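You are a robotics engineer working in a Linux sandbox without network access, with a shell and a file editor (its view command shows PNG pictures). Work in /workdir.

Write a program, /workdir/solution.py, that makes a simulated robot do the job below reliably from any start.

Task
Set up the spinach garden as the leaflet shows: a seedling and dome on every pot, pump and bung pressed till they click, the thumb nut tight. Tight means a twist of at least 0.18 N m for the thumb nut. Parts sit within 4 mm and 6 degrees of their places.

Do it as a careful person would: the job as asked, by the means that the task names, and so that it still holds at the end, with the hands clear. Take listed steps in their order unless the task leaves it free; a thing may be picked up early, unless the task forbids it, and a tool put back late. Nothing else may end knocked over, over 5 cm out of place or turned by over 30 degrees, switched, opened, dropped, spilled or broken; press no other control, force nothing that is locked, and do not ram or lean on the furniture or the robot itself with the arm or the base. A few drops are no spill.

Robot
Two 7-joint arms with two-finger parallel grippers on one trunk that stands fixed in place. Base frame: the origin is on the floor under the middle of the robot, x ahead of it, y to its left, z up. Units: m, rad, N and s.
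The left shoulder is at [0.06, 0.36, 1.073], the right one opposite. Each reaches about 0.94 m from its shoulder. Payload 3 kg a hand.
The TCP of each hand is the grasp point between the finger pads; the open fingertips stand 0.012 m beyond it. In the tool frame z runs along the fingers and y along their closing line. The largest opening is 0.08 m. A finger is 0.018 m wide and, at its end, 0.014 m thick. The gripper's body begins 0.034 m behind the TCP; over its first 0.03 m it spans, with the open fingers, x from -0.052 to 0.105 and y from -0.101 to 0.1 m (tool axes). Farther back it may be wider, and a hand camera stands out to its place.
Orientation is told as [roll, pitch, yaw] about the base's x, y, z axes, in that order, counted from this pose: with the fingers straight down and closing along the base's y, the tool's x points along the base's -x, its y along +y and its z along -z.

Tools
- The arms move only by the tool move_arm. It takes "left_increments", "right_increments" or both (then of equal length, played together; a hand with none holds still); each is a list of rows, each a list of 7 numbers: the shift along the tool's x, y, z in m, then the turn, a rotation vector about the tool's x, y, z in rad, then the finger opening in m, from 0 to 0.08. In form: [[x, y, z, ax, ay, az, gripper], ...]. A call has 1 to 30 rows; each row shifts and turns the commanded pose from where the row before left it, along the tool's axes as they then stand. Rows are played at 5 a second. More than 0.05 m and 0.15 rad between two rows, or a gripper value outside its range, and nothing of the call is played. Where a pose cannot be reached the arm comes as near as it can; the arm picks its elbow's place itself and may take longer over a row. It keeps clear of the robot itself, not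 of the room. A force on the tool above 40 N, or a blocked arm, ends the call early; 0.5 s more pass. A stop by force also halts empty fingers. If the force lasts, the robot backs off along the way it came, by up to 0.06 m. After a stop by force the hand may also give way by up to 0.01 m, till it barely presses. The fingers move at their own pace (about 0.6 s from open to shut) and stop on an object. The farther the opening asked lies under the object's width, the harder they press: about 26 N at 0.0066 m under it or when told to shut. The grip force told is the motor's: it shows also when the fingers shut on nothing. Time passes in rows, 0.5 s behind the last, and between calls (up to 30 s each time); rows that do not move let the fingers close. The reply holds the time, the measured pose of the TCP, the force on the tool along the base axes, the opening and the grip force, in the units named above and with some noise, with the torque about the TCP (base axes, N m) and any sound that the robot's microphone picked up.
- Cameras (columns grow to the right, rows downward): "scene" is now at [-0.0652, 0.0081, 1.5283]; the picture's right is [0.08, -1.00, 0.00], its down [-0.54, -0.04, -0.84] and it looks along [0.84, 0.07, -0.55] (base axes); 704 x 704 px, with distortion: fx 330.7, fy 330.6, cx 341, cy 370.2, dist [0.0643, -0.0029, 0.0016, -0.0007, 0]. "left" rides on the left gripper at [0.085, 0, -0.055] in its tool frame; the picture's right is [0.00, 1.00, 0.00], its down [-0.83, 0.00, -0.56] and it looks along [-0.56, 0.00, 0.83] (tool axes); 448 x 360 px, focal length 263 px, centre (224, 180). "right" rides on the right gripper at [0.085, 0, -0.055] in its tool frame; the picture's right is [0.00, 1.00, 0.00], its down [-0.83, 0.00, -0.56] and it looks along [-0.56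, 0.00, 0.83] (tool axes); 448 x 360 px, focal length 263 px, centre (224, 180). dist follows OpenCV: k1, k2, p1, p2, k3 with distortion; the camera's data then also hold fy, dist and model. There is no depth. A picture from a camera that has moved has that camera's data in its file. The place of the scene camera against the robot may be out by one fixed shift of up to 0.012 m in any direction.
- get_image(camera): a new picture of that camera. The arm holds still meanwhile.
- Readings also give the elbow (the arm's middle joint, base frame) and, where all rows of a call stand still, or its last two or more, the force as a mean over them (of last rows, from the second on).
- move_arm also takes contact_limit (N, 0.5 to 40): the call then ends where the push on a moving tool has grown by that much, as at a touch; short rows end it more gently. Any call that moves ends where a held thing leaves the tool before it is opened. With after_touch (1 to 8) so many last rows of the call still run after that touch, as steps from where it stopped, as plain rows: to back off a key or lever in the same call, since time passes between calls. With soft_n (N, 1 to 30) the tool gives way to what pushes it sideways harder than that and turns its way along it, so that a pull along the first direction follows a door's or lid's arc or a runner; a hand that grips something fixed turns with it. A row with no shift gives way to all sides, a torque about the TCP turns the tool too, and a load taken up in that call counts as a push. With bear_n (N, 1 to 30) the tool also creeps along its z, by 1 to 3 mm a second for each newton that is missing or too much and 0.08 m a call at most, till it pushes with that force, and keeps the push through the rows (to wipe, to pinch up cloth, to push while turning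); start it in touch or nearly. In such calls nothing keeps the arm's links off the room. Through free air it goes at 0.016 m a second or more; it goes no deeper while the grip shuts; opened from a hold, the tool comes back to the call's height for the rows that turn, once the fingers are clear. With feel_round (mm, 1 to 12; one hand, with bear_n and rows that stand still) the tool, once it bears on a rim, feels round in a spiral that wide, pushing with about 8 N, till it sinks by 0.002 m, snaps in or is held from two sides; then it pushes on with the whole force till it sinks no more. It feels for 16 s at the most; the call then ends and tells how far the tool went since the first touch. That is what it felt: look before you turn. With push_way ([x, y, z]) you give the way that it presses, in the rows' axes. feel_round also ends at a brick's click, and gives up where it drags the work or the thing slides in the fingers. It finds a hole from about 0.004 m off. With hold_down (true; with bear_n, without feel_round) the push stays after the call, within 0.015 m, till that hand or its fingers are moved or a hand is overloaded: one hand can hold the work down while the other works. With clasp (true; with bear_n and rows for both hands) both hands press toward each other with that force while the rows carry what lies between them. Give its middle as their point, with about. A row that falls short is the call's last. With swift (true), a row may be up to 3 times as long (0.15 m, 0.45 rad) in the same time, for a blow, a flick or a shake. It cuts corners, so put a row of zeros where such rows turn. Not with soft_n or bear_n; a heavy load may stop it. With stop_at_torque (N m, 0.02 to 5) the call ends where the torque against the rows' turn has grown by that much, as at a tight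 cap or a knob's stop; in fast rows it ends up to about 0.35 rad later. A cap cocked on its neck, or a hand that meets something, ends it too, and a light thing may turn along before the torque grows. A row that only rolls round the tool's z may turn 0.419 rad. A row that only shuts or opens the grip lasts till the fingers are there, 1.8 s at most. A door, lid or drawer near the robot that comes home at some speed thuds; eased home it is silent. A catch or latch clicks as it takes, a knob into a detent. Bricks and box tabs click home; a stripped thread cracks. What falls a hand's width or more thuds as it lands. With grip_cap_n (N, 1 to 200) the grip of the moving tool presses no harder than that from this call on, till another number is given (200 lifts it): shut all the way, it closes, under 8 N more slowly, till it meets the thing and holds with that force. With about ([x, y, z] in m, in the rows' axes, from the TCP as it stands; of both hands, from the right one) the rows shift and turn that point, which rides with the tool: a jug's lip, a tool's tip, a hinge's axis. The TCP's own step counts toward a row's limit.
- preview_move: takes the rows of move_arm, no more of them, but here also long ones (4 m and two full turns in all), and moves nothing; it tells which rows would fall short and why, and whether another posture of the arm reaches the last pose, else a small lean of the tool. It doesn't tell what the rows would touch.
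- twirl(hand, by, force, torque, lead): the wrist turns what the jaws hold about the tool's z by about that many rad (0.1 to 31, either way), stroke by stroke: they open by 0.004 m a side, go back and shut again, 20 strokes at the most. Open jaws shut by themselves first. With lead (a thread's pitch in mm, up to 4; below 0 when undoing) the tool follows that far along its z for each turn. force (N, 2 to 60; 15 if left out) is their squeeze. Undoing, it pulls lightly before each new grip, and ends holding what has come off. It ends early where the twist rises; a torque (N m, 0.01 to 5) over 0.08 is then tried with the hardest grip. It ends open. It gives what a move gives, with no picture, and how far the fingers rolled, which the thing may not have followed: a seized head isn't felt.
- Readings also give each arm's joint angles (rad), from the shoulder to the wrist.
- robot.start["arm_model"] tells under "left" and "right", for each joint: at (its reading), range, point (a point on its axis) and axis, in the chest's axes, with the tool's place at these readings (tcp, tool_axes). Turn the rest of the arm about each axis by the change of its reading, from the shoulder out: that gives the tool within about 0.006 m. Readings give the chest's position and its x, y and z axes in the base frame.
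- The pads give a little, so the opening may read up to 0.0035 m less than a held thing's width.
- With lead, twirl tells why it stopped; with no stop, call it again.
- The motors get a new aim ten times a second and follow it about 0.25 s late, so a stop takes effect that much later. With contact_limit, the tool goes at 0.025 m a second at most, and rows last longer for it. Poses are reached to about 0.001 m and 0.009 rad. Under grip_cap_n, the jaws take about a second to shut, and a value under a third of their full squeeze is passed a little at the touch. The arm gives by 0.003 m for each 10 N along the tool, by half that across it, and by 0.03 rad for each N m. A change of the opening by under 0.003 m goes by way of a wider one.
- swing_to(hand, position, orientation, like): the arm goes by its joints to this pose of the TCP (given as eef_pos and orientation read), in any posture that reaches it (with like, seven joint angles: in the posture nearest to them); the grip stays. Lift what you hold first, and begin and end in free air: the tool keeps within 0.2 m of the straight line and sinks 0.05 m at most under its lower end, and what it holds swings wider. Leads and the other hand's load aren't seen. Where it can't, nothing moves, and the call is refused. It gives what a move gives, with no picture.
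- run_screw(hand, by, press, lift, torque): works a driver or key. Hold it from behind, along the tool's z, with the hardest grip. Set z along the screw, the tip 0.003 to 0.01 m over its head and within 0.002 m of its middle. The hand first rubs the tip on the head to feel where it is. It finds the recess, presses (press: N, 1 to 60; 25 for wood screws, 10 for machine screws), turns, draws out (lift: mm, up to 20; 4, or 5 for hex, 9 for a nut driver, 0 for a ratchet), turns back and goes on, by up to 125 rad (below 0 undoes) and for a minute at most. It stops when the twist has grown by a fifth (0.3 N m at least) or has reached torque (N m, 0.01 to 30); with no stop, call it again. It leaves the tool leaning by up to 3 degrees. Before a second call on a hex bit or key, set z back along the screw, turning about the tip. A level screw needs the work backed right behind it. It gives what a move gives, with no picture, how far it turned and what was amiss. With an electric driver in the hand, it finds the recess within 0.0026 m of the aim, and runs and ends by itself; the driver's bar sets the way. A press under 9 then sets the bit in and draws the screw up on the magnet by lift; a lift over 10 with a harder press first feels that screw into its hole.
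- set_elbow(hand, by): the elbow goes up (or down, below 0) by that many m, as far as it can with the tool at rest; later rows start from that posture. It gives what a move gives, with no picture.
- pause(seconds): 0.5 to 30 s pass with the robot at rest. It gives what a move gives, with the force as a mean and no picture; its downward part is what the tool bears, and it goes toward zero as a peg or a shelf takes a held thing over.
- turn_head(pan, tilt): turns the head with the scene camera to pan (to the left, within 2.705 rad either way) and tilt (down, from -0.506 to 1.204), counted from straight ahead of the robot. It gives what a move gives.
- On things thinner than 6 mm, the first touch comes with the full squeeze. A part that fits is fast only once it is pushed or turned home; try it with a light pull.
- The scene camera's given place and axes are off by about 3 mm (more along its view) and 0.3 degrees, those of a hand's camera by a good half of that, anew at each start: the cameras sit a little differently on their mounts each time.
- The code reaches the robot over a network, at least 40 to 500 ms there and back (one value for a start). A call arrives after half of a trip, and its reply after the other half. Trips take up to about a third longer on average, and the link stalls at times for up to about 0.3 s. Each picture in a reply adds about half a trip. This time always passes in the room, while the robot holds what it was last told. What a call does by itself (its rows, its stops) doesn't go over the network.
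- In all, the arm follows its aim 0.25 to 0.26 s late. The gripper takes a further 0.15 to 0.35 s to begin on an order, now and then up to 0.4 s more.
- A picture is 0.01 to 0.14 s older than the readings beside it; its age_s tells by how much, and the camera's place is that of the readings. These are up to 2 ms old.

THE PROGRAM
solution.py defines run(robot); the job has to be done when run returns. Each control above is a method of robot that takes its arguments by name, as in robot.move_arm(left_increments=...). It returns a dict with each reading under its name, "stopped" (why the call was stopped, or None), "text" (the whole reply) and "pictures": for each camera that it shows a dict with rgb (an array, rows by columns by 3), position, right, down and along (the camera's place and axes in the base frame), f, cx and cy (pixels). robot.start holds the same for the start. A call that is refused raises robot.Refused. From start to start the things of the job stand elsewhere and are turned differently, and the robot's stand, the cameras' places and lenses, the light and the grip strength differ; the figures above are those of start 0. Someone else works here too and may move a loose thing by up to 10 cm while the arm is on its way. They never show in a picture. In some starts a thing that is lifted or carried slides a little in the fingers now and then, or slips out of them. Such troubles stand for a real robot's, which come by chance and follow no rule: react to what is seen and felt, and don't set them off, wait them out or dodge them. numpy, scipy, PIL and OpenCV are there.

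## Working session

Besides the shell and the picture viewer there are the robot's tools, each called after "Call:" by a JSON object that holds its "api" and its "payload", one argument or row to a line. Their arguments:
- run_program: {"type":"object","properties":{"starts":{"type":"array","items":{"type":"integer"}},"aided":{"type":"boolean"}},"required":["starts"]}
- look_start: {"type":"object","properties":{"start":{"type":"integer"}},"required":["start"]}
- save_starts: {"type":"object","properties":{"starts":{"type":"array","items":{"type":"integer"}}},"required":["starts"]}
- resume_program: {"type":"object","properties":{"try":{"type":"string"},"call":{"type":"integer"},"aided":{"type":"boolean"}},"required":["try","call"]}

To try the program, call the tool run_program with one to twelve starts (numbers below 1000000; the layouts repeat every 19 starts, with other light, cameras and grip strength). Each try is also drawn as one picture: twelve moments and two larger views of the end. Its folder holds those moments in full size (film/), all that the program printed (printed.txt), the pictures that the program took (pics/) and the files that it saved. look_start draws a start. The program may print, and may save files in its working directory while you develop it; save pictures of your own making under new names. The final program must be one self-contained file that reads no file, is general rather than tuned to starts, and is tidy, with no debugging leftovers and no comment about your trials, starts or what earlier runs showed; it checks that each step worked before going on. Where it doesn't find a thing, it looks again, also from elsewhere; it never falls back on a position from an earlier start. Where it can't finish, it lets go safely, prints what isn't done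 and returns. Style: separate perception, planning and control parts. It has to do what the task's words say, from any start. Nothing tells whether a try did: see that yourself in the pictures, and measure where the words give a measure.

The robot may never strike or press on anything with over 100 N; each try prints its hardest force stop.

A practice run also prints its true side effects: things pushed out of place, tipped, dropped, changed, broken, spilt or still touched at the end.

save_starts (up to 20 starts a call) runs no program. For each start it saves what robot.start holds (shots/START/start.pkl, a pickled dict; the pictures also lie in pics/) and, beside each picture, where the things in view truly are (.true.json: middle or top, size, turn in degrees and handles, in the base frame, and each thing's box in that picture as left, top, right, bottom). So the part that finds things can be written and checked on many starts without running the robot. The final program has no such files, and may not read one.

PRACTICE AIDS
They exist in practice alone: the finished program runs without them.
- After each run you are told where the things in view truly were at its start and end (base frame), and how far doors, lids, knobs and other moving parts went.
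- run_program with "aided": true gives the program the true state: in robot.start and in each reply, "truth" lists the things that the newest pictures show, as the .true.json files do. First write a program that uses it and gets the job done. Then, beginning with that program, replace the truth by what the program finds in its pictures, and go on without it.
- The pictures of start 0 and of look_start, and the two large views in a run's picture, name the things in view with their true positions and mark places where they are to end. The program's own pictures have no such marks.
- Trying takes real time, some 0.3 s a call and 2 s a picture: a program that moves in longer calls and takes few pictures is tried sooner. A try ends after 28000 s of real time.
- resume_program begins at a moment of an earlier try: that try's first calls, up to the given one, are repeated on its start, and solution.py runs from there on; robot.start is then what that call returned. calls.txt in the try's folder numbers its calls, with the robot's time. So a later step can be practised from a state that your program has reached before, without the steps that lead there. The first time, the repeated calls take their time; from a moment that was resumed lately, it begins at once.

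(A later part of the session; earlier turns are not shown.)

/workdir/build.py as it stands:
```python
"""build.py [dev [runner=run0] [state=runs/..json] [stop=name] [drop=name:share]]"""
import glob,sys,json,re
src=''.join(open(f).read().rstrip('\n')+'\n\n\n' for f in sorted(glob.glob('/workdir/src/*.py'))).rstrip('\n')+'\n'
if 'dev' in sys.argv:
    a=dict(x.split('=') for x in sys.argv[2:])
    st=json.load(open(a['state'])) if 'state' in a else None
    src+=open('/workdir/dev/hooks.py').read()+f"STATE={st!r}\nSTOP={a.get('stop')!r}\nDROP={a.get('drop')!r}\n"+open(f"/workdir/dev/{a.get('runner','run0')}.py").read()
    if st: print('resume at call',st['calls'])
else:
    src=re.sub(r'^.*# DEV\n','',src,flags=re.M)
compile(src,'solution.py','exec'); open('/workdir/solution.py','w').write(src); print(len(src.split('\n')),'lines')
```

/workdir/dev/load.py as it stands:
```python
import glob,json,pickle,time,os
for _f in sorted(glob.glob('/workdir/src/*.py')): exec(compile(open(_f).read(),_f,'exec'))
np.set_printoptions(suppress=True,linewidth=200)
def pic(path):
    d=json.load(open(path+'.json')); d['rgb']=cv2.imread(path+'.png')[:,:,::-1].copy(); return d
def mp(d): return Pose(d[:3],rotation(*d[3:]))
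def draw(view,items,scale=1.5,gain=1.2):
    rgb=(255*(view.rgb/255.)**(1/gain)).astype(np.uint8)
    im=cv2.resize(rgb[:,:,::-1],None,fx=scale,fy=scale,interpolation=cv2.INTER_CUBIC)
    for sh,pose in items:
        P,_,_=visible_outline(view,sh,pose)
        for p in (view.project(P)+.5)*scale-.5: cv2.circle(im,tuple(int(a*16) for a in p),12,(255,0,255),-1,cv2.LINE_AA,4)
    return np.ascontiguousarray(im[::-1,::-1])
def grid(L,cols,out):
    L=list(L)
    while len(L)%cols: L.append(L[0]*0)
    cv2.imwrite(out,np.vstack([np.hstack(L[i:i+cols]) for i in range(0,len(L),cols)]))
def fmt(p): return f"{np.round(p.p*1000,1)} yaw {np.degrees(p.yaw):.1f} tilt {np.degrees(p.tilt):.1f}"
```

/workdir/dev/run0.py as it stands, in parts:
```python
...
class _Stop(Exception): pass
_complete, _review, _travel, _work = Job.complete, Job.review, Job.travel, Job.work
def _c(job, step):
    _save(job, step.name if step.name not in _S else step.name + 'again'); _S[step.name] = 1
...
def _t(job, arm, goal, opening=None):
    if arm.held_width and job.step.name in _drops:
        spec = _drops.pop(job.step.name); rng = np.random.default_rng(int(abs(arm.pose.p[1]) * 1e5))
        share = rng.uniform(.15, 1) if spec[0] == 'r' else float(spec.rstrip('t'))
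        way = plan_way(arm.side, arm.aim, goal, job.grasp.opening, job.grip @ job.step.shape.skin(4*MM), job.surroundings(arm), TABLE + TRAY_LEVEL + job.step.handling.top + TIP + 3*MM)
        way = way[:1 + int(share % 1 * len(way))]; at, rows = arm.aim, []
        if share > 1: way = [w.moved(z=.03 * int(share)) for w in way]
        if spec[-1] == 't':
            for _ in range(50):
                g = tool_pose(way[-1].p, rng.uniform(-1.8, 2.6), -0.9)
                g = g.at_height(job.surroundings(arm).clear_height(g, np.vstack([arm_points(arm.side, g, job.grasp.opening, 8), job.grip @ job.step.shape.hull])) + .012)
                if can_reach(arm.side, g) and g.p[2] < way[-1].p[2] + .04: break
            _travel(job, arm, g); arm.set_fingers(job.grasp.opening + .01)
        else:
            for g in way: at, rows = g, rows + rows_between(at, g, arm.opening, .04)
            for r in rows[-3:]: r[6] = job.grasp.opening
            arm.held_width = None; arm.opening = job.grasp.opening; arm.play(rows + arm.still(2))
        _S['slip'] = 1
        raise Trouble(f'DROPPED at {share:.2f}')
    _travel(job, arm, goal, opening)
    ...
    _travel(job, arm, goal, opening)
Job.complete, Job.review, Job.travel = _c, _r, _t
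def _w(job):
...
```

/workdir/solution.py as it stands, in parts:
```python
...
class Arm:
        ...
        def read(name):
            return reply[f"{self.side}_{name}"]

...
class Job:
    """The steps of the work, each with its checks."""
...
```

```bash
cd /workdir; sed -n 291,570p src/f_job.py; cat dev/hooks.py dev/story.sh dev/sum.sh dev/log.sh
```

```text
    # --- Setting in ---

    def find_lamp(self, view, covers=()):
        """Sighting of the lamp on the post, where it has some play."""
        tank = self.layout.tank
        pivot = tank @ self.steps[-1].seat
        guess = (tank @ self.steps[-2].seat).nudged(np.array([-0.002, 0, 0, 0, -0.025, 0]), pivot)
        return fit(view, LAMP, guess, ON_TENON, pivot, covers, reaches=(8, 5, 3, 2, 1.5))

    def pot_offset(self, view, step, held):
        """How far the pot under a seedling or dome stands off the middle of its hole."""
        pot = next(other for other in self.steps if other.shape is POT and other.number == step.number)
        seat = self.layout.tank @ pot.seat
        seen = fit(view, POT, seat, covers=self.layout.things(pot) + held)
        return seen.pose.p - seat.p if seen.match > SURE and apart(seen.pose, seat) < 3 * MM else np.zeros(3)

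    def seating(self, step):
        """The seat, turned to suit the grip, and whether the hand has room and reach there once the tank is at hand."""
        layout = self.layout
        if step.handling.side == "right" and layout.tank_is_astray():
            layout = layout.with_tank(layout.work_place())
        return plan_seating(step.handling, layout.tank @ step.seat, self.grip, self.grasp.opening, layout.relief(step))

    def carry(self, step):
        """Brings the held part over its seat, and returns the seat as seen from there."""
        how = step.handling
        arm = self.arms[how.side]
        for _ in range(5):
            if how.side == "right":
                self.fetch_tank()
            seat = self.seating(step)[0]
            self.travel(arm, self.holding(seat, how.hover))
            view = arm.look()
            if self.check_grip(arm, view):
                continue
            held = [(step.shape, view.tool @ self.grip)]
            if step.shape is NUT:
                lamp = self.find_lamp(view, held)
                if lamp.match > 0.4:
                    return Pose(lamp.pose @ (*np.array(LAMP_HOLE) * MM, 0), seat.R).at_height(seat.p[2])
            tank_view, doubt = (self.arms["right"].look(), 0.004) if how.side == "left" else (view, 0.0)
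            if self.update_tank(tank_view, held, doubt) < 0.005:
                seat = self.seating(step)[0]
                return seat.moved(*self.pot_offset(view, step, held)) if step.shape in (SEEDLING, DOME) else seat
        raise Trouble("it does not come to rest over its place")

    def press_home(self, step, floor):
        """Lowers the held part till it touches, and presses on where that is due; True if it is home."""
        how = step.handling
        arm, clicks = self.arms[how.side], step.shape in (PUMP, BUNG)
        touched = arm.descend((floor + how.entry + 0.003, 3 * MM), (floor + how.entry - 0.003, MM),
                              (floor + 0.003, 3 * MM), (floor - 0.005, MM))
        print("gap", step.name, round((arm.pose.p[2] - floor) * 1000, 1))  # DEV
        entered = 2 * MM < arm.pose.p[2] - floor < how.entry - 2.5 * MM and step.shape is not NUT
        if not arm.clicked if clicks else entered:
            touched = arm.descend((floor - 0.010, MM), limit=15 if clicks else 5)
            print("pressed", step.name, round((arm.pose.p[2] - floor) * 1000, 1))  # DEV
        if clicks:
            return arm.clicked
        if not touched and not arm.descend((floor - 0.012, MM)):
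            raise Trouble("nothing bears it in its place")
        return arm.pose.p[2] - floor < (8 * MM if step.shape is NUT else max(2.5 * MM, how.entry / 4))

    def insert(self, step, seat):
        """Lowers the held part into its place, trying round about if it lands on the rim."""
        how = step.handling
        arm, misses, bias = self.arms[how.side], [], np.zeros(2)
        for _ in range(14):
            wanted = next_offset(misses, how.play)
            seated = self.holding(seat.moved(*(wanted - bias)), 0)
            arm.move(seated.moved(z=how.entry + 0.012), step=0.02)
            if self.press_home(step, seated.p[2]):
                return
            missed = (arm.pose @ self.grip.p - seat.p)[:2]
            print("missed", np.round(missed * 1000, 1), np.round(wanted * 1000, 1))  # DEV
            bias += 0.6 * (missed - wanted)
            arm.rise(seated.p[2] + how.entry + 0.012)
            misses = [] if self.check_grip(arm, arm.look()) else misses + [missed]
        raise Trouble("it does not go in")

    def turn_stroke(self, arm):
        """Turns the held nut as far as the wrist goes, slowly once the twist rises; True if it gets tight."""
        free = True
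        while (left := heading(arm.pose) - NUT_STROKE[1]) > 0.1:
            if free:
                arm.roll(left, 0.15, NUT_PITCH, stop_at_torque=0.1)
                free = not arm.stopped
            else:
                arm.roll(0.08, 0.04, NUT_PITCH)
            if (twist := arm.twist) > NUT_TWIST:
                arm.play(arm.still(2))
                if twist + arm.twist > 2 * NUT_TWIST:
                    return True
        return False

    def tighten(self, step, seat):
        """Screws the nut down stroke by stroke till it is tight; if it binds on the way, it is turned back a little."""
        arm, first = self.arms["right"], NUT_STROKE[0]
        axis = (seat.p + (self.layout.tank @ step.seat).p) / 2 + (0, 0, step.handling.point[2])
        gap, binds = (arm.pose @ self.grip.p)[2] - seat.p[2], 0
        for _ in range(24):
            start = heading(arm.pose)
            tight = self.turn_stroke(arm)
            gap = max(0.0, gap - NUT_PITCH * (start - heading(arm.pose)) / (2 * np.pi))
            if tight:
                print("tight", round(gap * 1000, 1), round(arm.twist, 2))  # DEV
                if gap < 3 * MM or binds == 2:
                    self.square_lamp(arm)
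                    return
                binds += 1
                arm.roll(heading(arm.pose) - first, 0.15, NUT_PITCH)
                continue
            arm.set_fingers(step.handling.opening)
            arm.roll(heading(arm.pose) - first, 0.4)
            arm.move(tool_pose(axis + (0, 0, gap), first), rest=2)
            arm.grasp(step.handling.width)
        raise Trouble("it does not get tight")

    def square_lamp(self, arm):
        """Turns post and lamp back within their play, too lightly to undo the nut with which they have turned along."""
        angle = 0.05
        for _ in range(6):
            arm.roll(-angle, 0.02)
            view = arm.look()
            lamp = self.find_lamp(view, [(NUT, upright(*(view.tool.p - (0, 0, 0.017))))])
            angle = min(self.layout.tank.yaw + LAMP_SPRING - lamp.pose.yaw, 0.03)
            if lamp.match < SURE or angle < 0.008 or arm.twist < -0.07:
                return

    def sits(self, view, step, seat):
        """Whether a view shows a part on its seat."""
        covers = self.layout.things(step)
        seen = self.find_lamp(view, covers) if step.shape is LAMP else fit(view, step.shape, seat, covers=covers)
        print("seen", step.name, np.round((seen.pose.p - seat.p) * 1000, 1), round(np.degrees(seen.pose.tilt), 1), round(seen.match, 2), round(seen.in_view, 2))  # DEV
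        return seen.match > 0.5 and apart(seen.pose, seat) < (8 * MM if step.shape is NUT else 5 * MM)

    def let_go(self, step, seat):
        """Lets go of a part in its seat, and looks whether it sits."""
        how, layout = step.handling, self.layout
        arm = self.arms[how.side]
        self.release(step, seat, max(how.opening, self.grasp.opening))
        if step.shape is PUMP:
            self.park(arm)
        if not self.sits(arm.look(), step, seat):
            raise Trouble("it does not sit in its place")
        if step.shape in (PUMP, BUNG) and not arm.clicked:
            raise Trouble("it came loose again")
        del layout.loose[step]
        layout.fitted.append(step)
        if how.side == "left" or step.shape in (POST, NUT):
            self.park(arm)

    def fit_part(self, step):
        """Takes a part from wherever it is to its seat; False if it first had to be set down for a better grip."""
        how, layout = step.handling, self.layout
        arm = self.arms[how.side]
        if how.side == "left":
            self.fetch_tank()
        self.take_hold(step)
        part, seat = layout.loose[step], layout.tank @ step.seat
        if apart(part, seat) < 4 * MM and part.tilt < 0.06 and part.p[2] < seat.p[2] + how.entry:
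            seat = part.at_height(seat.p[2])
            home = step.shape is NUT or self.press_home(step, self.holding(seat, 0).p[2])
        else:
            home = False
        if not home:
            floor = arm.aim.p[2]
            arm.rise(floor + (0.04 if step.shape is POST else 0.015), step=0.008)
            if arm.width < arm.held_width - 2.5 * MM:
                arm.descend((floor - 2 * MM, 2 * MM), limit=2)
                self.release(step, part, self.grasp.opening)
                raise Trouble("it slid in the fingers as it was lifted")
            if not self.seating(step)[1] or (part.tilt > 0.03 and step.shape in (DECK, LAMP)):
                self.set_down(step)
                return False
            seat = self.carry(step)
            self.insert(step, seat)
        if step.shape is NUT:
            self.tighten(step, seat)
        self.let_go(step, seat)
        return True

    # --- The whole job ---

    def free_hand(self, step):
        """Sets down what the hand holds, or else opens it and draws it back."""
        arm = self.arms[step.handling.side]
        self.last_held = arm.pose
        if arm.held_width:
            arm.rise(arm.aim.p[2] + 0.02)
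            self.set_down(step)
            return
        try:
            arm.move(arm.aim.at_height(max(arm.aim.p[2] + 0.03, TABLE + 0.16)),
                     opening=max(arm.opening, step.handling.opening))
        except Trouble:
            self.park(arm)

    def complete(self, step):
        """Fits a part, starting anew when something goes wrong; returns whether all went smoothly."""
        self.begin(step)
        arm = self.arms[step.handling.side]
        arm.clicked, last = False, None
        for attempt in range(ATTEMPTS):
            try:
                if last:
                    would_not_go_in = arm.held_width
                    self.free_hand(step)
                    if would_not_go_in and not self.review():
                        return True
                last = None
                if self.fit_part(step):
                    return attempt == 0
            except Trouble as trouble:
                print("TROUBLE", step.name, trouble)  # DEV
                last = trouble
        raise last or Trouble("no grip of it suits its place")

    def review(self):
        """Looks over the uppermost fitted parts; True if all sit. The others are to be fitted anew."""
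        arm, layout = self.arms["right"], self.layout
        doubtful = layout.uppermost()
        if not doubtful:
            return True
        self.park(self.arms["left"])
        for tool in layout.review_poses():
            if doubtful:
                self.travel(arm, tool, WIDE_OPEN)
                view = arm.look()
                self.update_tank(view, doubt=2 * MM)
                doubtful = [step for step in doubtful if not self.sits(view, step, layout.tank @ step.seat)]
        for step in doubtful:
            print("TROUBLE review", step.name)  # DEV
            layout.fitted.remove(step)
            layout.loose[step] = layout.tank @ step.seat
        self.park(arm)
        return not doubtful

    def undone(self):
        return [step for step in self.steps if not self.layout or step not in self.layout.fitted]

    def work(self):
        self.survey()
        self.fetch_tank()
        for _ in range(len(self.steps) + SPARE_STEPS):
            if not self.undone():
                return
            smooth = self.complete(self.undone()[0])
            if not smooth or not self.undone() or self.undone()[0].shape is POST:
                self.review()
        raise Trouble("parts do not stay in their places")

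    def give_up(self):
        """Leaves no part in the air and no hand on the work."""
        for arm in self.arms.values():
            with contextlib.suppress(Trouble, self.robot.Refused):
                if arm.held_width:
                    self.set_down(self.step)
            with contextlib.suppress(Trouble, self.robot.Refused):
                if arm.held_width:
                    arm.descend((TABLE + TIP, 4 * MM), limit=2)
                arm.set_fingers(min(arm.width + 0.015, WIDE_OPEN))
                arm.rise(max(arm.aim.p[2], TABLE + 0.2) + 0.04)


def run(robot):
    job = Job(robot)
    try:
        job.work()
    except (Trouble, robot.Refused) as trouble:
        job.give_up()
        print(f"Stopped{' at the ' + job.step.name if job.step else ''}: {trouble}.")
        print("Not done:", ", ".join(step.name for step in job.undone()) or "the last check")
    else:
        print("The garden is set up.")

# ============================ DEV HOOKS (never in the final file) ============================
import json as _json, time as _time, pickle as _pickle, traceback as _tb
np.set_printoptions(suppress=True, linewidth=200)
_S = dict(calls=0, views=0, robot=None)
def _fmt(p): return f"{np.round(p.p*1000,1)} y{np.degrees(p.yaw):.1f} t{np.degrees(p.tilt):.1f}"
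class _Robot:
    def __init__(s, r): s._r = r; s.start = r.start; s.Refused = r.Refused
    def __getattr__(s, n):
        f = getattr(s._r, n)
        def g(**k):
            r = f(**k); _S['calls'] += 1
            if 'left the tool' in str(r.get('stopped')): _S['slip'] = 1
            if n == 'get_image':
                if r.get('truth'): _truth(r, 1)
                _S['pic'] = r['pictures'][k['camera']]; _S['cam'] = k['camera']; return r
            h = k.get('hand') or ('left' if 'left_increments' in k else 'right')
            o = {a: (np.round(b, 2).tolist() if a == 'push_way' else b) for a, b in k.items() if 'incr' not in a and a != 'hand'}
            nrows = len(k.get(h + '_increments', []))
            extra = [l for l in r['text'].split('\n') if not l.startswith(('time:', 'left_', 'right_', 'chest', 'head', 'left joints', 'right joints')) and l.strip()]
            print(f"  #{_S['calls']} t{r['time']} {h[0]} {n if n!='move_arm' else nrows} {o or ''} p{np.round(np.array(r[h+'_eef_pos'])*1000,1).tolist()} o{r[h+'_orientation']} F{r.get(h+'_mean force', r[h+'_wrist_force'])} M{r[h+'_moment']} w{r[h+'_gripper_width']*1000:.1f}/{r[h+'_gripper_force']} ey{r[h+'_elbow'][1]:.2f} q{np.round(r[h+'_joint angles'][4:],1).tolist()}", extra or '')
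            return r
        return g
_look = Arm.look
def _look2(self):
    v = _look(self); v.tag = f"v{_S['calls']:03d}{self.side[0]}"; v.items = {}
    d = {k: (x.tolist() if hasattr(x, 'tolist') else x) for k, x in _S['pic'].items() if k != 'rgb'}
    d.update(opening=self.width, mount=[self.mount.p.tolist(), self.mount.R.tolist()], reading=[self.pose.p.tolist(), self.pose.R.tolist()], fits=[])
    v.meta = d
    cv2.imwrite(v.tag + '.png', v.rgb[:, :, ::-1]); _json.dump(d, open(v.tag + '.json', 'w'))
    print(f"  #{_S['calls']} look {v.tag} tool-reading {np.round((v.tool.p-self.pose.p)*1000,2)} {np.round(rotation_vector(v.tool.R@self.pose.R.T)*1000,1)}")
    return v
Arm.look = _look2
def _log(kind, view, shape, guess, s):
    print(f"    {kind} {shape.name}: {_fmt(s.pose)} d{np.round((s.pose.p-guess.p)*1000,1)} m{s.match:.2f} v{s.in_view:.2f}")
    if hasattr(view, 'meta'):
        view.meta['fits'].append([shape.name, s.pose.p.tolist(), s.pose.R.tolist(), s.match, kind, guess.p.tolist(), guess.R.tolist()])
        _json.dump(view.meta, open(view.tag + '.json', 'w'))
_fit, _search = fit, search
def fit(view, shape, pose, *a, **k):
    s = _fit(view, shape, pose, *a, **k)
    if not _S.get('in') and not k.get('also') and not _S.get('quiet'): _log('fit', view, shape, pose, s)
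    return s
def search(view, shape, guess, radius, *a, **k):
    _S['in'] = True; t = _time.process_time()
    try: S = _search(view, shape, guess, radius, *a, **k)
    finally: _S['in'] = False
    if S: _log(f'search r{radius*1000:.0f} {_time.process_time()-t:.1f}s', view, shape, guess, S[0])
    else: print('    search', shape.name, radius, 'nothing')
    return S
def _truth(r, odd=0):
    t = r.get('truth') or []
    for x in t.get('things', []) if isinstance(t, dict) else t:
        if not odd or x['tilt'] > 3: print('   TRUE', x['name'], x['centre'], x['yaw'], x['tilt'])
def _enc(o):
    if isinstance(o, Pose): return {'P': [o.p.tolist(), o.R.tolist()]}
    if isinstance(o, Step): return {'S': o.name}
    if isinstance(o, Layout): return {'L': _enc(vars(o))}
    if isinstance(o, (list, tuple)): return [_enc(x) for x in o]
    if isinstance(o, dict): return {'D': [[_enc(k), _enc(v)] for k, v in o.items()]}
    if isinstance(o, (np.floating, np.bool_)): return o.item()
    return o
def _dec(o, steps):
    if isinstance(o, list): return [_dec(x, steps) for x in o]
    if isinstance(o, dict):
        if 'P' in o: return Pose(o['P'][0], np.array(o['P'][1]))
        if 'S' in o: return next(s for s in steps if s.name == o['S'])
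        if 'L' in o:
            l = Layout.__new__(Layout); vars(l).update(_dec(o['L'], steps)); return l
        return {_dec(k, steps): _dec(v, steps) for k, v in o['D']}
    return o
def _save(job, name):
    st = {k: _enc(v) for k, v in vars(job).items() if k not in ('robot', 'arms', 'steps', 'imprint', 'overviews', 'failed', 'mistaken', 'grasp', 'lost') and not callable(v)}
    st['arms'] = {h: [_enc(a.mount), a.opening, a.held_width] for h, a in job.arms.items()}; st['calls'] = _S['calls']
    _json.dump(st, open(f"state_{name.replace(' ', '')}.json", 'w')); print(f"== {name} (after call {_S['calls']})")
def _restore(job, st):
    for k, v in st.items():
        if k == 'arms':
            for h, (m, o, w) in v.items(): a = job.arms[h]; a.mount = _dec(m, job.steps); a.opening = o; a.held_width = w
        elif k == 'calls': _S['calls'] = v
        else: setattr(job, k, _dec(v, job.steps))

_ff = fit_fallen
def fit_fallen(views, shape, pose, covers):
    _S['in'] = True
    try: s = _ff(views, shape, pose, covers)
    finally: _S['in'] = False
    if s.merit > .5: _log(f'fallen{len(views)}', views[0], shape, pose, s)
    return s

_fn = Job.follow_neighbours
def _fn2(job, view, step):
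    before = dict(job.layout.loose); _S['quiet'] = True
    try: _fn(job, view, step)
    finally: _S['quiet'] = False
    print('    neighbours', [(s.name, np.round((p.p - before[s].p) * 1000)[:2].tolist()) for s, p in job.layout.loose.items() if p is not before[s]], 'lost', [s.name for s in job.lost])
Job.follow_neighbours = _fn2
def _announce(name):
    f = getattr(Job, name)
    def g(job, *a, **k):
        print(f"-- {name} #{_S['calls']}", *([_fmt(a[0])] if name == 'move_tank' else [np.round(tool_angles(a[1].tool), 2), 'z', round(a[1].point[2] * 1000), 'w', round(a[1].width * 1000, 1), 'part', _fmt(job.layout.loose[a[0]]), awkwardness(a[0].handling.side, a[1].tool, a[1].opening, a[2])] if name == 'hover' else []))
        return f(job, *a, **k)
    setattr(Job, name, g)
for _n in ('hunt', 'move_tank', 'set_down', 'hover'): _announce(_n)
#!/bin/bash
# story.sh RUN : outline of a try
for d in /workdir/runs/$1*; do echo "--- $(basename $d)"; grep -E '^(== |-- |TROUBLE|FAILED|ALL DONE|CRASH|STOPPED|   TRUE|    neighbours.*(\(|\[.[a-z]))|set_elbow|Error' $d/printed.txt | sed -e 's/  */ /g' -e 's/ (after call \([0-9]*\))/ #\1/' | uniq | awk '/^== /{if(n>1||b~/TROUBLE|hunt/) printf "%s", b; b=$0"\n"; n=0; next} {b=b $0"\n"; n++} END{printf "%s", b}' | cut -c1-${2:-150}; done
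#!/bin/bash
# sum.sh RUNPREFIX : troubles, misses, slides per try
for d in /workdir/runs/$1*; do echo "--- $(basename $d)"; awk '/^== /{st=$0; sub(/== /,"",st); sub(/ \(after.*/,"",st)} /^missed/{c[st]++} /^TROUBLE|^FAILED|Trouble:|Error|ALL DONE|TRUE|^tight/{print substr($0,1,120) " " k} /^ *slid /{print st, r, $0, k} /^ *rest /{r=$2} /search r180/{if(st!="") h[st]++} /^ *#[0-9]/{k=$1} END{s=""; for(n in c) s=s n " x" c[n] "; "; t=""; for(n in h) t=t n " x" h[n] "; "; print "misses: " s " hunts: " t " calls " k}' $d/printed.txt | uniq; done
#!/bin/bash
# log.sh RUN [width] : compact printed.txt
sed -e 's/"stopped in row \([0-9]*\)[^"]*as much as was asked[^"]*"/TOUCH\1/' -e "s/{'contact_limit': \([0-9.]*\)}/L\1/" -e 's/, / /g' -e 's/ ey[-0-9.]*//' -e 's/  */ /g' /workdir/runs/$1*/printed.txt | grep -v ' look v' | cut -c1-${2:-170}
```

```bash
cd /workdir; python3 - <<'E'
s=open('dev/run0.py').read()
i=s.index("Job.complete, Job.review, Job.travel, Job.work\ndef _c", s.index("DROPPED at"))
j=s.index("Job.complete, Job.review, Job.travel = _c, _r, _t")
open('dev/run0.py','w').write(s[:i]+s[j:])
E
tail -25 dev/run0.py; python3 build.py dev "drop=pump:rt,deck:r,level stick:r,bung:r" "stop=pot 1"; python3 -c "import runpy;runpy.run_path('solution.py')"
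```

```text
        else:
            for g in way: at, rows = g, rows + rows_between(at, g, arm.opening, .04)
            for r in rows[-3:]: r[6] = job.grasp.opening
            arm.held_width = None; arm.opening = job.grasp.opening; arm.play(rows + arm.still(2))
        _S['slip'] = 1
        raise Trouble(f'DROPPED at {share:.2f}')
    _travel(job, arm, goal, opening)
Job.complete, Job.review, Job.travel = _c, _r, _t
def _w(job):
    if STATE:
        _restore(job, STATE); job.survey = lambda: None
    try: _work(job)
    except _Stop: print('STOPPED as asked'); return
    except Exception:
        print('FAILED', _tb.format_exc()[-400:])
        for a in job.arms.values(): a.look()
        _truth(job.robot._r.get_image(camera='scene'), 1)
        raise
    print('ALL DONE')
Job.work = _w
_run = run
def run(robot):
    try: _run(_Robot(robot))
    except Exception: print('CRASH', _tb.format_exc()[-600:])
    _print('='*2100); _print('; '.join(_notes)[-1200:])
2030 lines
```

Call:
{"api": "run_program", "payload": {
  "starts": [1,2,3,4],
  "aided": true
}}

```text
start 1: the program ran to its end; ended at 1900 s after 952 calls; force stops 0; side effects: none; picture: runs/038_start1/film.png
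truly, at the start (base frame, m): garden tank middle [0.828, 0.06, 0.778], turned -83.0 degrees; planting deck middle [0.673, 0.374, 0.77], turned -96.0 degrees; net pot middle [0.6, -0.19, 0.77], turned -84.0 degrees; spinach seedling middle [0.667, -0.182, 0.781], turned -84.0 degrees; seedling dome middle [0.734, -0.175, 0.773], turned -84.0 degrees; net pot middle [0.608, -0.257, 0.77], turned -84.0 degrees; spinach seedling middle [0.674, -0.25, 0.781], turned -84.0 degrees; seedling dome middle [0.742, -0.242, 0.773], turned -84.0 degrees; net pot middle [0.615, -0.325, 0.77], turned -84.0 degrees; spinach seedling middle [0.682, -0.317, 0.781], turned -84.0 degrees; seedling dome middle [0.749, -0.31, 0.773], turned -84.0 degrees; net pot middle [0.623, -0.393, 0.77], turned -84.0 degrees; spinach seedling middle [0.69, -0.385, 0.781], turned -84.0 degrees; seedling dome middle [0.757, -0.377, 0.773], turned -84.0 degrees; level stick middle [0.802, -0.167, 0.781], turned -84.0 degrees; lamp post middle [0.88, -0.261, 0.85], turned -84.0 degrees
truly, at the end (base frame, m): garden tank middle [0.66, -0.002, 0.778], turned -89.0 degrees; planting deck middle [0.646, -0.001, 0.82], turned -89.0 degrees; net pot middle [0.603, -0.19, 0.77], turned -84.0 degrees; spinach seedling middle [0.669, -0.183, 0.781], turned -84.0 degrees; seedling dome middle [0.737, -0.177, 0.773], turned -84.0 degrees; net pot middle [0.609, -0.258, 0.77], turned -84.0 degrees; spinach seedling middle [0.676, -0.251, 0.781], turned -84.0 degrees; seedling dome middle [0.744, -0.244, 0.773], turned -84.0 degrees; net pot middle [0.616, -0.325, 0.77], turned -84.0 degrees; spinach seedling middle [0.683, -0.319, 0.781], turned -84.0 degrees; seedling dome middle [0.751, -0.312, 0.773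], turned -84.0 degrees; net pot middle [0.623, -0.393, 0.77], turned -84.0 degrees; spinach seedling middle [0.69, -0.386, 0.781], turned -84.0 degrees; seedling dome middle [0.758, -0.379, 0.773], turned -84.0 degrees; level stick middle [0.608, 0.074, 0.797], turned -167.0 degrees; lamp post middle [0.881, -0.264, 0.85], turned -82.0 degrees
============================================================================================================================================================================================================================================================================================================================================================================================================================================================================================================================================================================================================================================================================================================================================================================================================================================================================================================================================================================================================================================================================================================================================================================================================================================================================================================================================================================================================================================================================================================================================================================================================================================================================================================================================================================================================================================================================================================================================================================================================================================================================================
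pump DROPPED at 0.59 #22; deck DROPPED at 0.93 #92; level stick DROPPED at 0.34 #122; level stick the fingers met something beside it #133; bung DROPPED at 0.19 #221; bung it does not go in #306; bung it does not go in #398; bung it does not go in #486; bung it does not go in #576; bung the fingers did not close on it #590; bung it does not go in #677; bung it does not go in #765; bung it does not go in #853; bung it does not go in #940; Stopped at the bung: it does not go in. #951

start 2: the program ran to its end; ended at 902 s after 341 calls; force stops 0; side effects: none; picture: runs/038_start2/film.png
truly, at the start (base frame, m): garden tank middle [0.815, -0.005, 0.778], turned -87.0 degrees; planting deck middle [0.666, 0.312, 0.77], turned -89.0 degrees; net pot middle [0.612, -0.189, 0.77], turned -89.0 degrees; spinach seedling middle [0.679, -0.188, 0.781], turned -89.0 degrees; seedling dome middle [0.747, -0.187, 0.773], turned -89.0 degrees; net pot middle [0.613, -0.257, 0.77], turned -89.0 degrees; spinach seedling middle [0.68, -0.256, 0.781], turned -89.0 degrees; seedling dome middle [0.748, -0.255, 0.773], turned -89.0 degrees; net pot middle [0.614, -0.325, 0.77], turned -89.0 degrees; spinach seedling middle [0.681, -0.324, 0.781], turned -89.0 degrees; seedling dome middle [0.749, -0.323, 0.773], turned -89.0 degrees; net pot middle [0.615, -0.393, 0.77], turned -89.0 degrees; spinach seedling middle [0.682, -0.392, 0.781], turned -89.0 degrees; seedling dome middle [0.75, -0.391, 0.773], turned -89.0 degrees; level stick middle [0.815, -0.186, 0.781], turned -89.0 degrees; lamp post middle [0.884, -0.287, 0.85], turned -89.0 degrees
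truly, at the end (base frame, m): garden tank middle [0.659, -0.006, 0.778], turned -91.0 degrees; planting deck middle [0.643, -0.007, 0.82], turned -91.0 degrees; net pot middle [0.612, -0.189, 0.77], turned -89.0 degrees; spinach seedling middle [0.679, -0.188, 0.781], turned -89.0 degrees; seedling dome middle [0.747, -0.187, 0.773], turned -89.0 degrees; net pot middle [0.613, -0.257, 0.77], turned -89.0 degrees; spinach seedling middle [0.68, -0.256, 0.781], turned -89.0 degrees; seedling dome middle [0.748, -0.255, 0.773], turned -89.0 degrees; net pot middle [0.614, -0.325, 0.77], turned -89.0 degrees; spinach seedling middle [0.681, -0.324, 0.781], turned -89.0 degrees; seedling dome middle [0.749, -0.323, 0.773], turned -89.0 degrees; net pot middle [0.615, -0.393, 0.77], turned -89.0 degrees; spinach seedling middle [0.682, -0.392, 0.781], turned -89.0 degrees; seedling dome middle [0.78, -0.397, 0.773], turned -86.0 degrees; level stick middle [0.605, 0.069, 0.797], turned 168.0 degrees; lamp post middle [0.884, -0.287, 0.85], turned -89.0 degrees
6  0. ] 0.0 0.99 0.9
  #341 t901.7 r 19  p[672.2, -275.4, 1030.4] o[-0.002, 0.0, 1.572] F[-0.09, -0.44, 0.17] M[-0.05, -0.01, -0.03] w80.1/0.0 ey-0.30 q[0.2, 1.1, -1.5] 
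== pot 1 (after call 341)
STOPPED as asked
The garden is set up.
====================================================================================================================================================================================================================================================================================================================================================================================================================================================================================================================================================================================================================================================================================================================================================================================================================================================================================================================================================================================================================================================================================================================================================================================================================================================================================================================================================================================================================================================================================================================================================================================================================================================================================================================================================================================================================================================================================================================================================================================================================================================================================================================================================================================
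pump DROPPED at 0.39 #22; deck DROPPED at 0.21 #92; level stick DROPPED at 0.47 #117; bung DROPPED at 0.24 #225; bung it does not go in #311; STOPPED as asked #341

start 3: the program ran to its end; ended at 20 s after 9 calls; force stops 0; side effects: none; picture: runs/038_start3/film.png
truly, at the start (base frame, m): garden tank middle [0.83, 0.046, 0.778], turned -91.0 degrees; planting deck middle [0.698, 0.35, 0.77], turned -85.0 degrees; net pot middle [0.62, -0.173, 0.77], turned -90.0 degrees; spinach seedling middle [0.687, -0.173, 0.781], turned -90.0 degrees; seedling dome middle [0.755, -0.173, 0.773], turned -90.0 degrees; net pot middle [0.62, -0.241, 0.77], turned -90.0 degrees; spinach seedling middle [0.687, -0.241, 0.781], turned -90.0 degrees; seedling dome middle [0.755, -0.241, 0.773], turned -90.0 degrees; net pot middle [0.62, -0.309, 0.77], turned -90.0 degrees; spinach seedling middle [0.687, -0.309, 0.781], turned -90.0 degrees; seedling dome middle [0.755, -0.309, 0.773], turned -90.0 degrees; net pot middle [0.62, -0.377, 0.77], turned -90.0 degrees; spinach seedling middle [0.687, -0.377, 0.781], turned -90.0 degrees; seedling dome middle [0.755, -0.377, 0.773], turned -90.0 degrees; level stick middle [0.823, -0.173, 0.781], turned -90.0 degrees; lamp post middle [0.89, -0.275, 0.85], turned -90.0 degrees
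truly, at the end (base frame, m): garden tank middle [0.83, 0.046, 0.778], turned -91.0 degrees; planting deck middle [0.698, 0.35, 0.77], turned -85.0 degrees; net pot middle [0.62, -0.173, 0.77], turned -90.0 degrees; spinach seedling middle [0.687, -0.173, 0.781], turned -90.0 degrees; seedling dome middle [0.755, -0.173, 0.773], turned -90.0 degrees; net pot middle [0.62, -0.241, 0.77], turned -90.0 degrees; spinach seedling middle [0.687, -0.241, 0.781], turned -90.0 degrees; seedling dome middle [0.755, -0.241, 0.773], turned -90.0 degrees; net pot middle [0.62, -0.309, 0.77], turned -90.0 degrees; spinach seedling middle [0.687, -0.309, 0.781], turned -90.0 degrees; seedling dome middle [0.755, -0.309, 0.773], turned -90.0 degrees; net pot middle [0.62, -0.377, 0.77], turned -90.0 degrees; spinach seedling middle [0.687, -0.377, 0.781], turned -90.0 degrees; seedling dome middle [0.755, -0.377, 0.773], turned -90.0 degrees; level stick middle [0.823, -0.173, 0.781], turned -90.0 degrees; lamp post middle [0.89, -0.275, 0.85], turned -90.0 degrees
0.003, 1.569] F[0.5, 0.0, 0.0] M[0.02, 0.02, 0.01] w80.2/0.2 ey-0.33 q[-0.0, 1.1, -1.4] 
Stopped: the left arm did not get where it was sent (out of reach).
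Not done: pump, deck, level stick, bung, pot 1, pot 2, pot 3, pot 4, seedling 1, seedling 2, seedling 3, seedling 4, dome 1, dome 2, dome 3, dome 4, post, lamp, thumb nut
====================================================================================================================================================================================================================================================================================================================================================================================================================================================================================================================================================================================================================================================================================================================================================================================================================================================================================================================================================================================================================================================================================================================================================================================================================================================================================================================================================================================================================================================================================================================================================================================================================================================================================================================================================================================================================================================================================================================================================================================================================================================================================================================================================================================
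Stopped: the left arm did not get where it was sent (out of reach). #8

start 4: the program ran to its end; ended at 17 s after 9 calls; force stops 0; side effects: none; picture: runs/038_start4/film.png
truly, at the start (base frame, m): garden tank middle [0.818, 0.033, 0.778], turned -63.0 degrees; planting deck middle [0.705, 0.342, 0.77], turned -89.0 degrees; net pot middle [0.609, -0.219, 0.77], turned -90.0 degrees; spinach seedling middle [0.676, -0.219, 0.781], turned -90.0 degrees; seedling dome middle [0.744, -0.219, 0.773], turned -90.0 degrees; net pot middle [0.609, -0.287, 0.77], turned -90.0 degrees; spinach seedling middle [0.676, -0.287, 0.781], turned -90.0 degrees; seedling dome middle [0.744, -0.287, 0.773], turned -90.0 degrees; net pot middle [0.609, -0.355, 0.77], turned -90.0 degrees; spinach seedling middle [0.676, -0.355, 0.781], turned -90.0 degrees; seedling dome middle [0.744, -0.355, 0.773], turned -90.0 degrees; net pot middle [0.609, -0.423, 0.77], turned -90.0 degrees; spinach seedling middle [0.676, -0.423, 0.781], turned -90.0 degrees; seedling dome middle [0.744, -0.423, 0.773], turned -90.0 degrees; level stick middle [0.812, -0.219, 0.781], turned -90.0 degrees; lamp post middle [0.879, -0.321, 0.85], turned -90.0 degrees
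truly, at the end (base frame, m): garden tank middle [0.818, 0.033, 0.778], turned -63.0 degrees; planting deck middle [0.705, 0.342, 0.77], turned -89.0 degrees; net pot middle [0.609, -0.219, 0.77], turned -90.0 degrees; spinach seedling middle [0.676, -0.219, 0.781], turned -90.0 degrees; seedling dome middle [0.744, -0.219, 0.773], turned -90.0 degrees; net pot middle [0.609, -0.287, 0.77], turned -90.0 degrees; spinach seedling middle [0.676, -0.287, 0.781], turned -90.0 degrees; seedling dome middle [0.744, -0.287, 0.773], turned -90.0 degrees; net pot middle [0.609, -0.355, 0.77], turned -90.0 degrees; spinach seedling middle [0.676, -0.355, 0.781], turned -90.0 degrees; seedling dome middle [0.744, -0.355, 0.773], turned -90.0 degrees; net pot middle [0.609, -0.423, 0.77], turned -90.0 degrees; spinach seedling middle [0.676, -0.423, 0.781], turned -90.0 degrees; seedling dome middle [0.744, -0.423, 0.773], turned -90.0 degrees; level stick middle [0.812, -0.219, 0.781], turned -90.0 degrees; lamp post middle [0.879, -0.321, 0.85], turned -90.0 degrees
 0.0, 1.569] F[-0.3, 0.9, 1.1] M[0.01, 0.04, 0.04] w80.2/0.0 ey-0.35 q[-0.0, 1.1, -1.5] 
Stopped: the left arm did not get where it was sent (out of reach).
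Not done: pump, deck, level stick, bung, pot 1, pot 2, pot 3, pot 4, seedling 1, seedling 2, seedling 3, seedling 4, dome 1, dome 2, dome 3, dome 4, post, lamp, thumb nut
====================================================================================================================================================================================================================================================================================================================================================================================================================================================================================================================================================================================================================================================================================================================================================================================================================================================================================================================================================================================================================================================================================================================================================================================================================================================================================================================================================================================================================================================================================================================================================================================================================================================================================================================================================================================================================================================================================================================================================================================================================================================================================================================================================================================
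Stopped: the left arm did not get where it was sent (out of reach). #8
```

```bash
cd /workdir; dev/log.sh 038_start3 200 | grep -v '^====' | head -40; dev/log.sh 038_start4 200 | grep -v '^====' | head -40; cat dev/t8.py
```

```text
 search r180 0.9s tank: [816.6 45.3 740. ] y-0.7 t0.0 d[16.6 45.3 0. ] m0.90 v0.93
 search r180 1.3s tray: [ 621.1 -274.8 748. ] y0.1 t0.0 d[-38.9 25.2 0. ] m0.81 v1.00
 search r180 0.4s deck: [699.2 349.4 756. ] y5.4 t0.0 d[-20.8 49.4 -0. ] m1.00 v1.00
-- move_tank #0 [651.1 12.2 740. ] y1.4 t0.0
 #1 t9.6 r 19 p[681.4 -257.8 1029.9] o[-0.002 0.003 1.569] F[0.19 -0.07 -0.43] M[0.03 0.01 0.0] w80.2/0.1 q[-0.0 1.1 -1.4] 
 #2 t12.6 l 17 p[769.3 47.7 1081.0] o[-0.002 0.0 -0.009] F[0.5 -0.6 0.4] M[0.01 0.03 -0.01] w80.2/0.0 q[-0.0 1.7 0.4] ['left hand out of reach approached as far as the arm can: row 9 (row 9: the arm i
FAILED 
 File "solution.py" line 1264 in follow
 self.move(*leg opening=opening rest=2 * (pose is way[-1]))
 ~~~~~~~~~^^^^^^^^^^^^^^^^^^^^^^^^^^^^^^^^^^^^^^^^^^^^^^^^^^^
 File "solution.py" line 1256 in move
 raise Trouble(f"the {self.side} arm did not get where it was sent ({self.stopped or 'out of reach'})")
<run_path>.Trouble: the left arm did not get where it was sent (out of reach)

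 #5 t15.9 l 1 {'grip_cap_n': 200} p[769.2 48.4 1080.7] o[0.0 0.0 -0.009] F[-0.1 -0.15 -0.12] M[0.01 -0.01 0.0] w80.2/0.2 q[-0.0 1.7 0.4] 
 #6 t17.1 l 3 p[767.1 49.4 1086.2] o[0.0 0.002 -0.009] F[-0.8 0.6 -0.4] M[-0.02 -0.01 -0.02] w80.2/0.1 q[-0.0 1.7 0.4] ['left hand out of reach approached as far as the arm can: row 1 (row 1: the arm 
 #7 t18.3 r 1 {'grip_cap_n': 200} p[681.3 -257.9 1030.1] o[-0.002 0.003 1.569] F[-0.06 -0.24 0.12] M[0.01 0.01 0.0] w80.2/0.1 q[-0.0 1.1 -1.4] 
 #8 t19.9 r 3 p[681.1 -257.6 1070.0] o[-0.002 0.003 1.569] F[0.5 0.0 0.0] M[0.02 0.02 0.01] w80.2/0.2 q[-0.0 1.1 -1.4] 
Stopped: the left arm did not get where it was sent (out of reach).
Not done: pump deck level stick bung pot 1 pot 2 pot 3 pot 4 seedling 1 seedling 2 seedling 3 seedling 4 dome 1 dome 2 dome 3 dome 4 post lamp thumb nut
Stopped: the left arm did not get where it was sent (out of reach). #8
 search r180 0.9s tank: [805.5 25. 740. ] y26.8 t0.0 d[ 5.5 25. 0. ] m0.89 v0.94
 search r180 1.6s tray: [ 608.4 -321.3 748. ] y0.0 t0.0 d[-51.6 -21.3 0. ] m0.91 v1.00
 search r180 0.5s deck: [705.9 341.8 756. ] y1.1 t0.0 d[-14.1 41.8 0. ] m1.00 v1.00
-- move_tank #0 [638.4 -34.3 740. ] y0.3 t0.0
 #1 t9.5 r 18 p[668.7 -304.0 1030.3] o[0.0 0.0 1.569] F[0.33 -0.1 -0.17] M[0.0 0.0 0.02] w80.2/0.1 q[-0.0 1.0 -1.5] 
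 #2 t12.5 l 18 p[762.9 13.9 1085.7] o[0.0 -0.08 0.469] F[-0.3 0.5 0.9] M[-0.01 -0.05 0.0] w79.8/0.1 q[-0.1 1.6 0.9] ['left hand out of reach approached as far as the arm can: row 10 (row 10: the arm i
FAILED 
 File "solution.py" line 1264 in follow
 self.move(*leg opening=opening rest=2 * (pose is way[-1]))
 ~~~~~~~~~^^^^^^^^^^^^^^^^^^^^^^^^^^^^^^^^^^^^^^^^^^^^^^^^^^^
 File "solution.py" line 1256 in move
 raise Trouble(f"the {self.side} arm did not get where it was sent ({self.stopped or 'out of reach'})")
<run_path>.Trouble: the left arm did not get where it was sent (out of reach)

 #5 t14.0 l 1 {'grip_cap_n': 200} p[763.1 13.8 1085.4] o[0.002 -0.079 0.468] F[-0.05 -0.18 0.1] M[0.01 0.01 -0.02] w79.8/0.0 q[-0.1 1.6 0.9] 
 #6 t14.9 l 3 p[762.0 15.1 1091.4] o[0.0 -0.08 0.468] F[0.5 0.0 0.2] M[0.02 -0.03 0.0] w79.8/0.0 q[-0.1 1.6 0.9] ['left hand out of reach approached as far as the arm can: row 1 (row 1: the arm is str
 #7 t15.7 r 1 {'grip_cap_n': 200} p[668.8 -304.3 1030.3] o[0.0 0.0 1.569] F[0.0 0.22 -0.42] M[0.02 -0.05 -0.04] w80.2/0.1 q[-0.0 1.0 -1.5] 
 #8 t16.9 r 3 p[669.0 -304.2 1070.2] o[-0.002 0.0 1.569] F[-0.3 0.9 1.1] M[0.01 0.04 0.04] w80.2/0.0 q[-0.0 1.1 -1.5] 
Stopped: the left arm did not get where it was sent (out of reach).
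Not done: pump deck level stick bung pot 1 pot 2 pot 3 pot 4 seedling 1 seedling 2 seedling 3 seedling 4 dome 1 dome 2 dome 3 dome 4 post lamp thumb nut
Stopped: the left arm did not get where it was sent (out of reach). #8
from load import *
import sys
steps=leaflet_steps()
LAY={}
if os.path.exists('lay.pkl'): LAY=pickle.load(open('lay.pkl','rb'))
else:
  for s in range(19):
    st=pickle.load(open(f'/workdir/shots/{s}/start.pkl','rb')); V={h:View(st['pictures'][h],.08,mount_from_fingers(st['pictures'][h],.08) or Pose()) for h in ('left','right')}
    P=[search(V[h],sh,g,.18,t)[0] for sh,h,g,t in ((TANK,"left",upright(.8,0,TABLE),.6),(TRAY,"right",upright(.66,-.3,.748),.3),(DECK,"left",upright(.72,.3,.756),.35))]
    LAY[s]=[(p.pose.p,p.pose.R,p.match,p.in_view) for p in P]
  pickle.dump(LAY,open('lay.pkl','wb'))
def layout(s):
    lay=Layout(steps,*[Pose(p,R) for p,R,_,_ in LAY[s]]); lay.tank=lay.work_place(); return lay
if __name__=='__main__':
 for n in range(19):
  lay=layout(n); out=[]
  for s in steps:
    h=s.handling; part=lay.loose[s]; R=lay.relief(s); g=plan_grasp(s,part,R); G=g; g=G.tool; grip=squared_grip(h,G.point,g,part)
    seat,ok=plan_seating(h,lay.tank@s.seat,grip,G.opening,R); tool=seat@grip.inverse()
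    a=awkwardness(h.side,g,G.opening,R)[:2]; t1=wrap(heading(g)-part.yaw-h.yaw); t2=wrap(seat.yaw-lay.tank.yaw)
    if any(a) or abs(t1)>.05 or abs(t2)>.05 or not ok: out.append(f"{s.name}: {t1:.2f} lean{np.arccos(-g.R[2,2]):.2f} {[int(x) for x in a]} {t2:.2f} {ok}")
    del lay.loose[s]; lay.fitted.append(s)
  print(n,[(round(m,2),round(v,2)) for _,_,m,v in LAY[n]],out)
```

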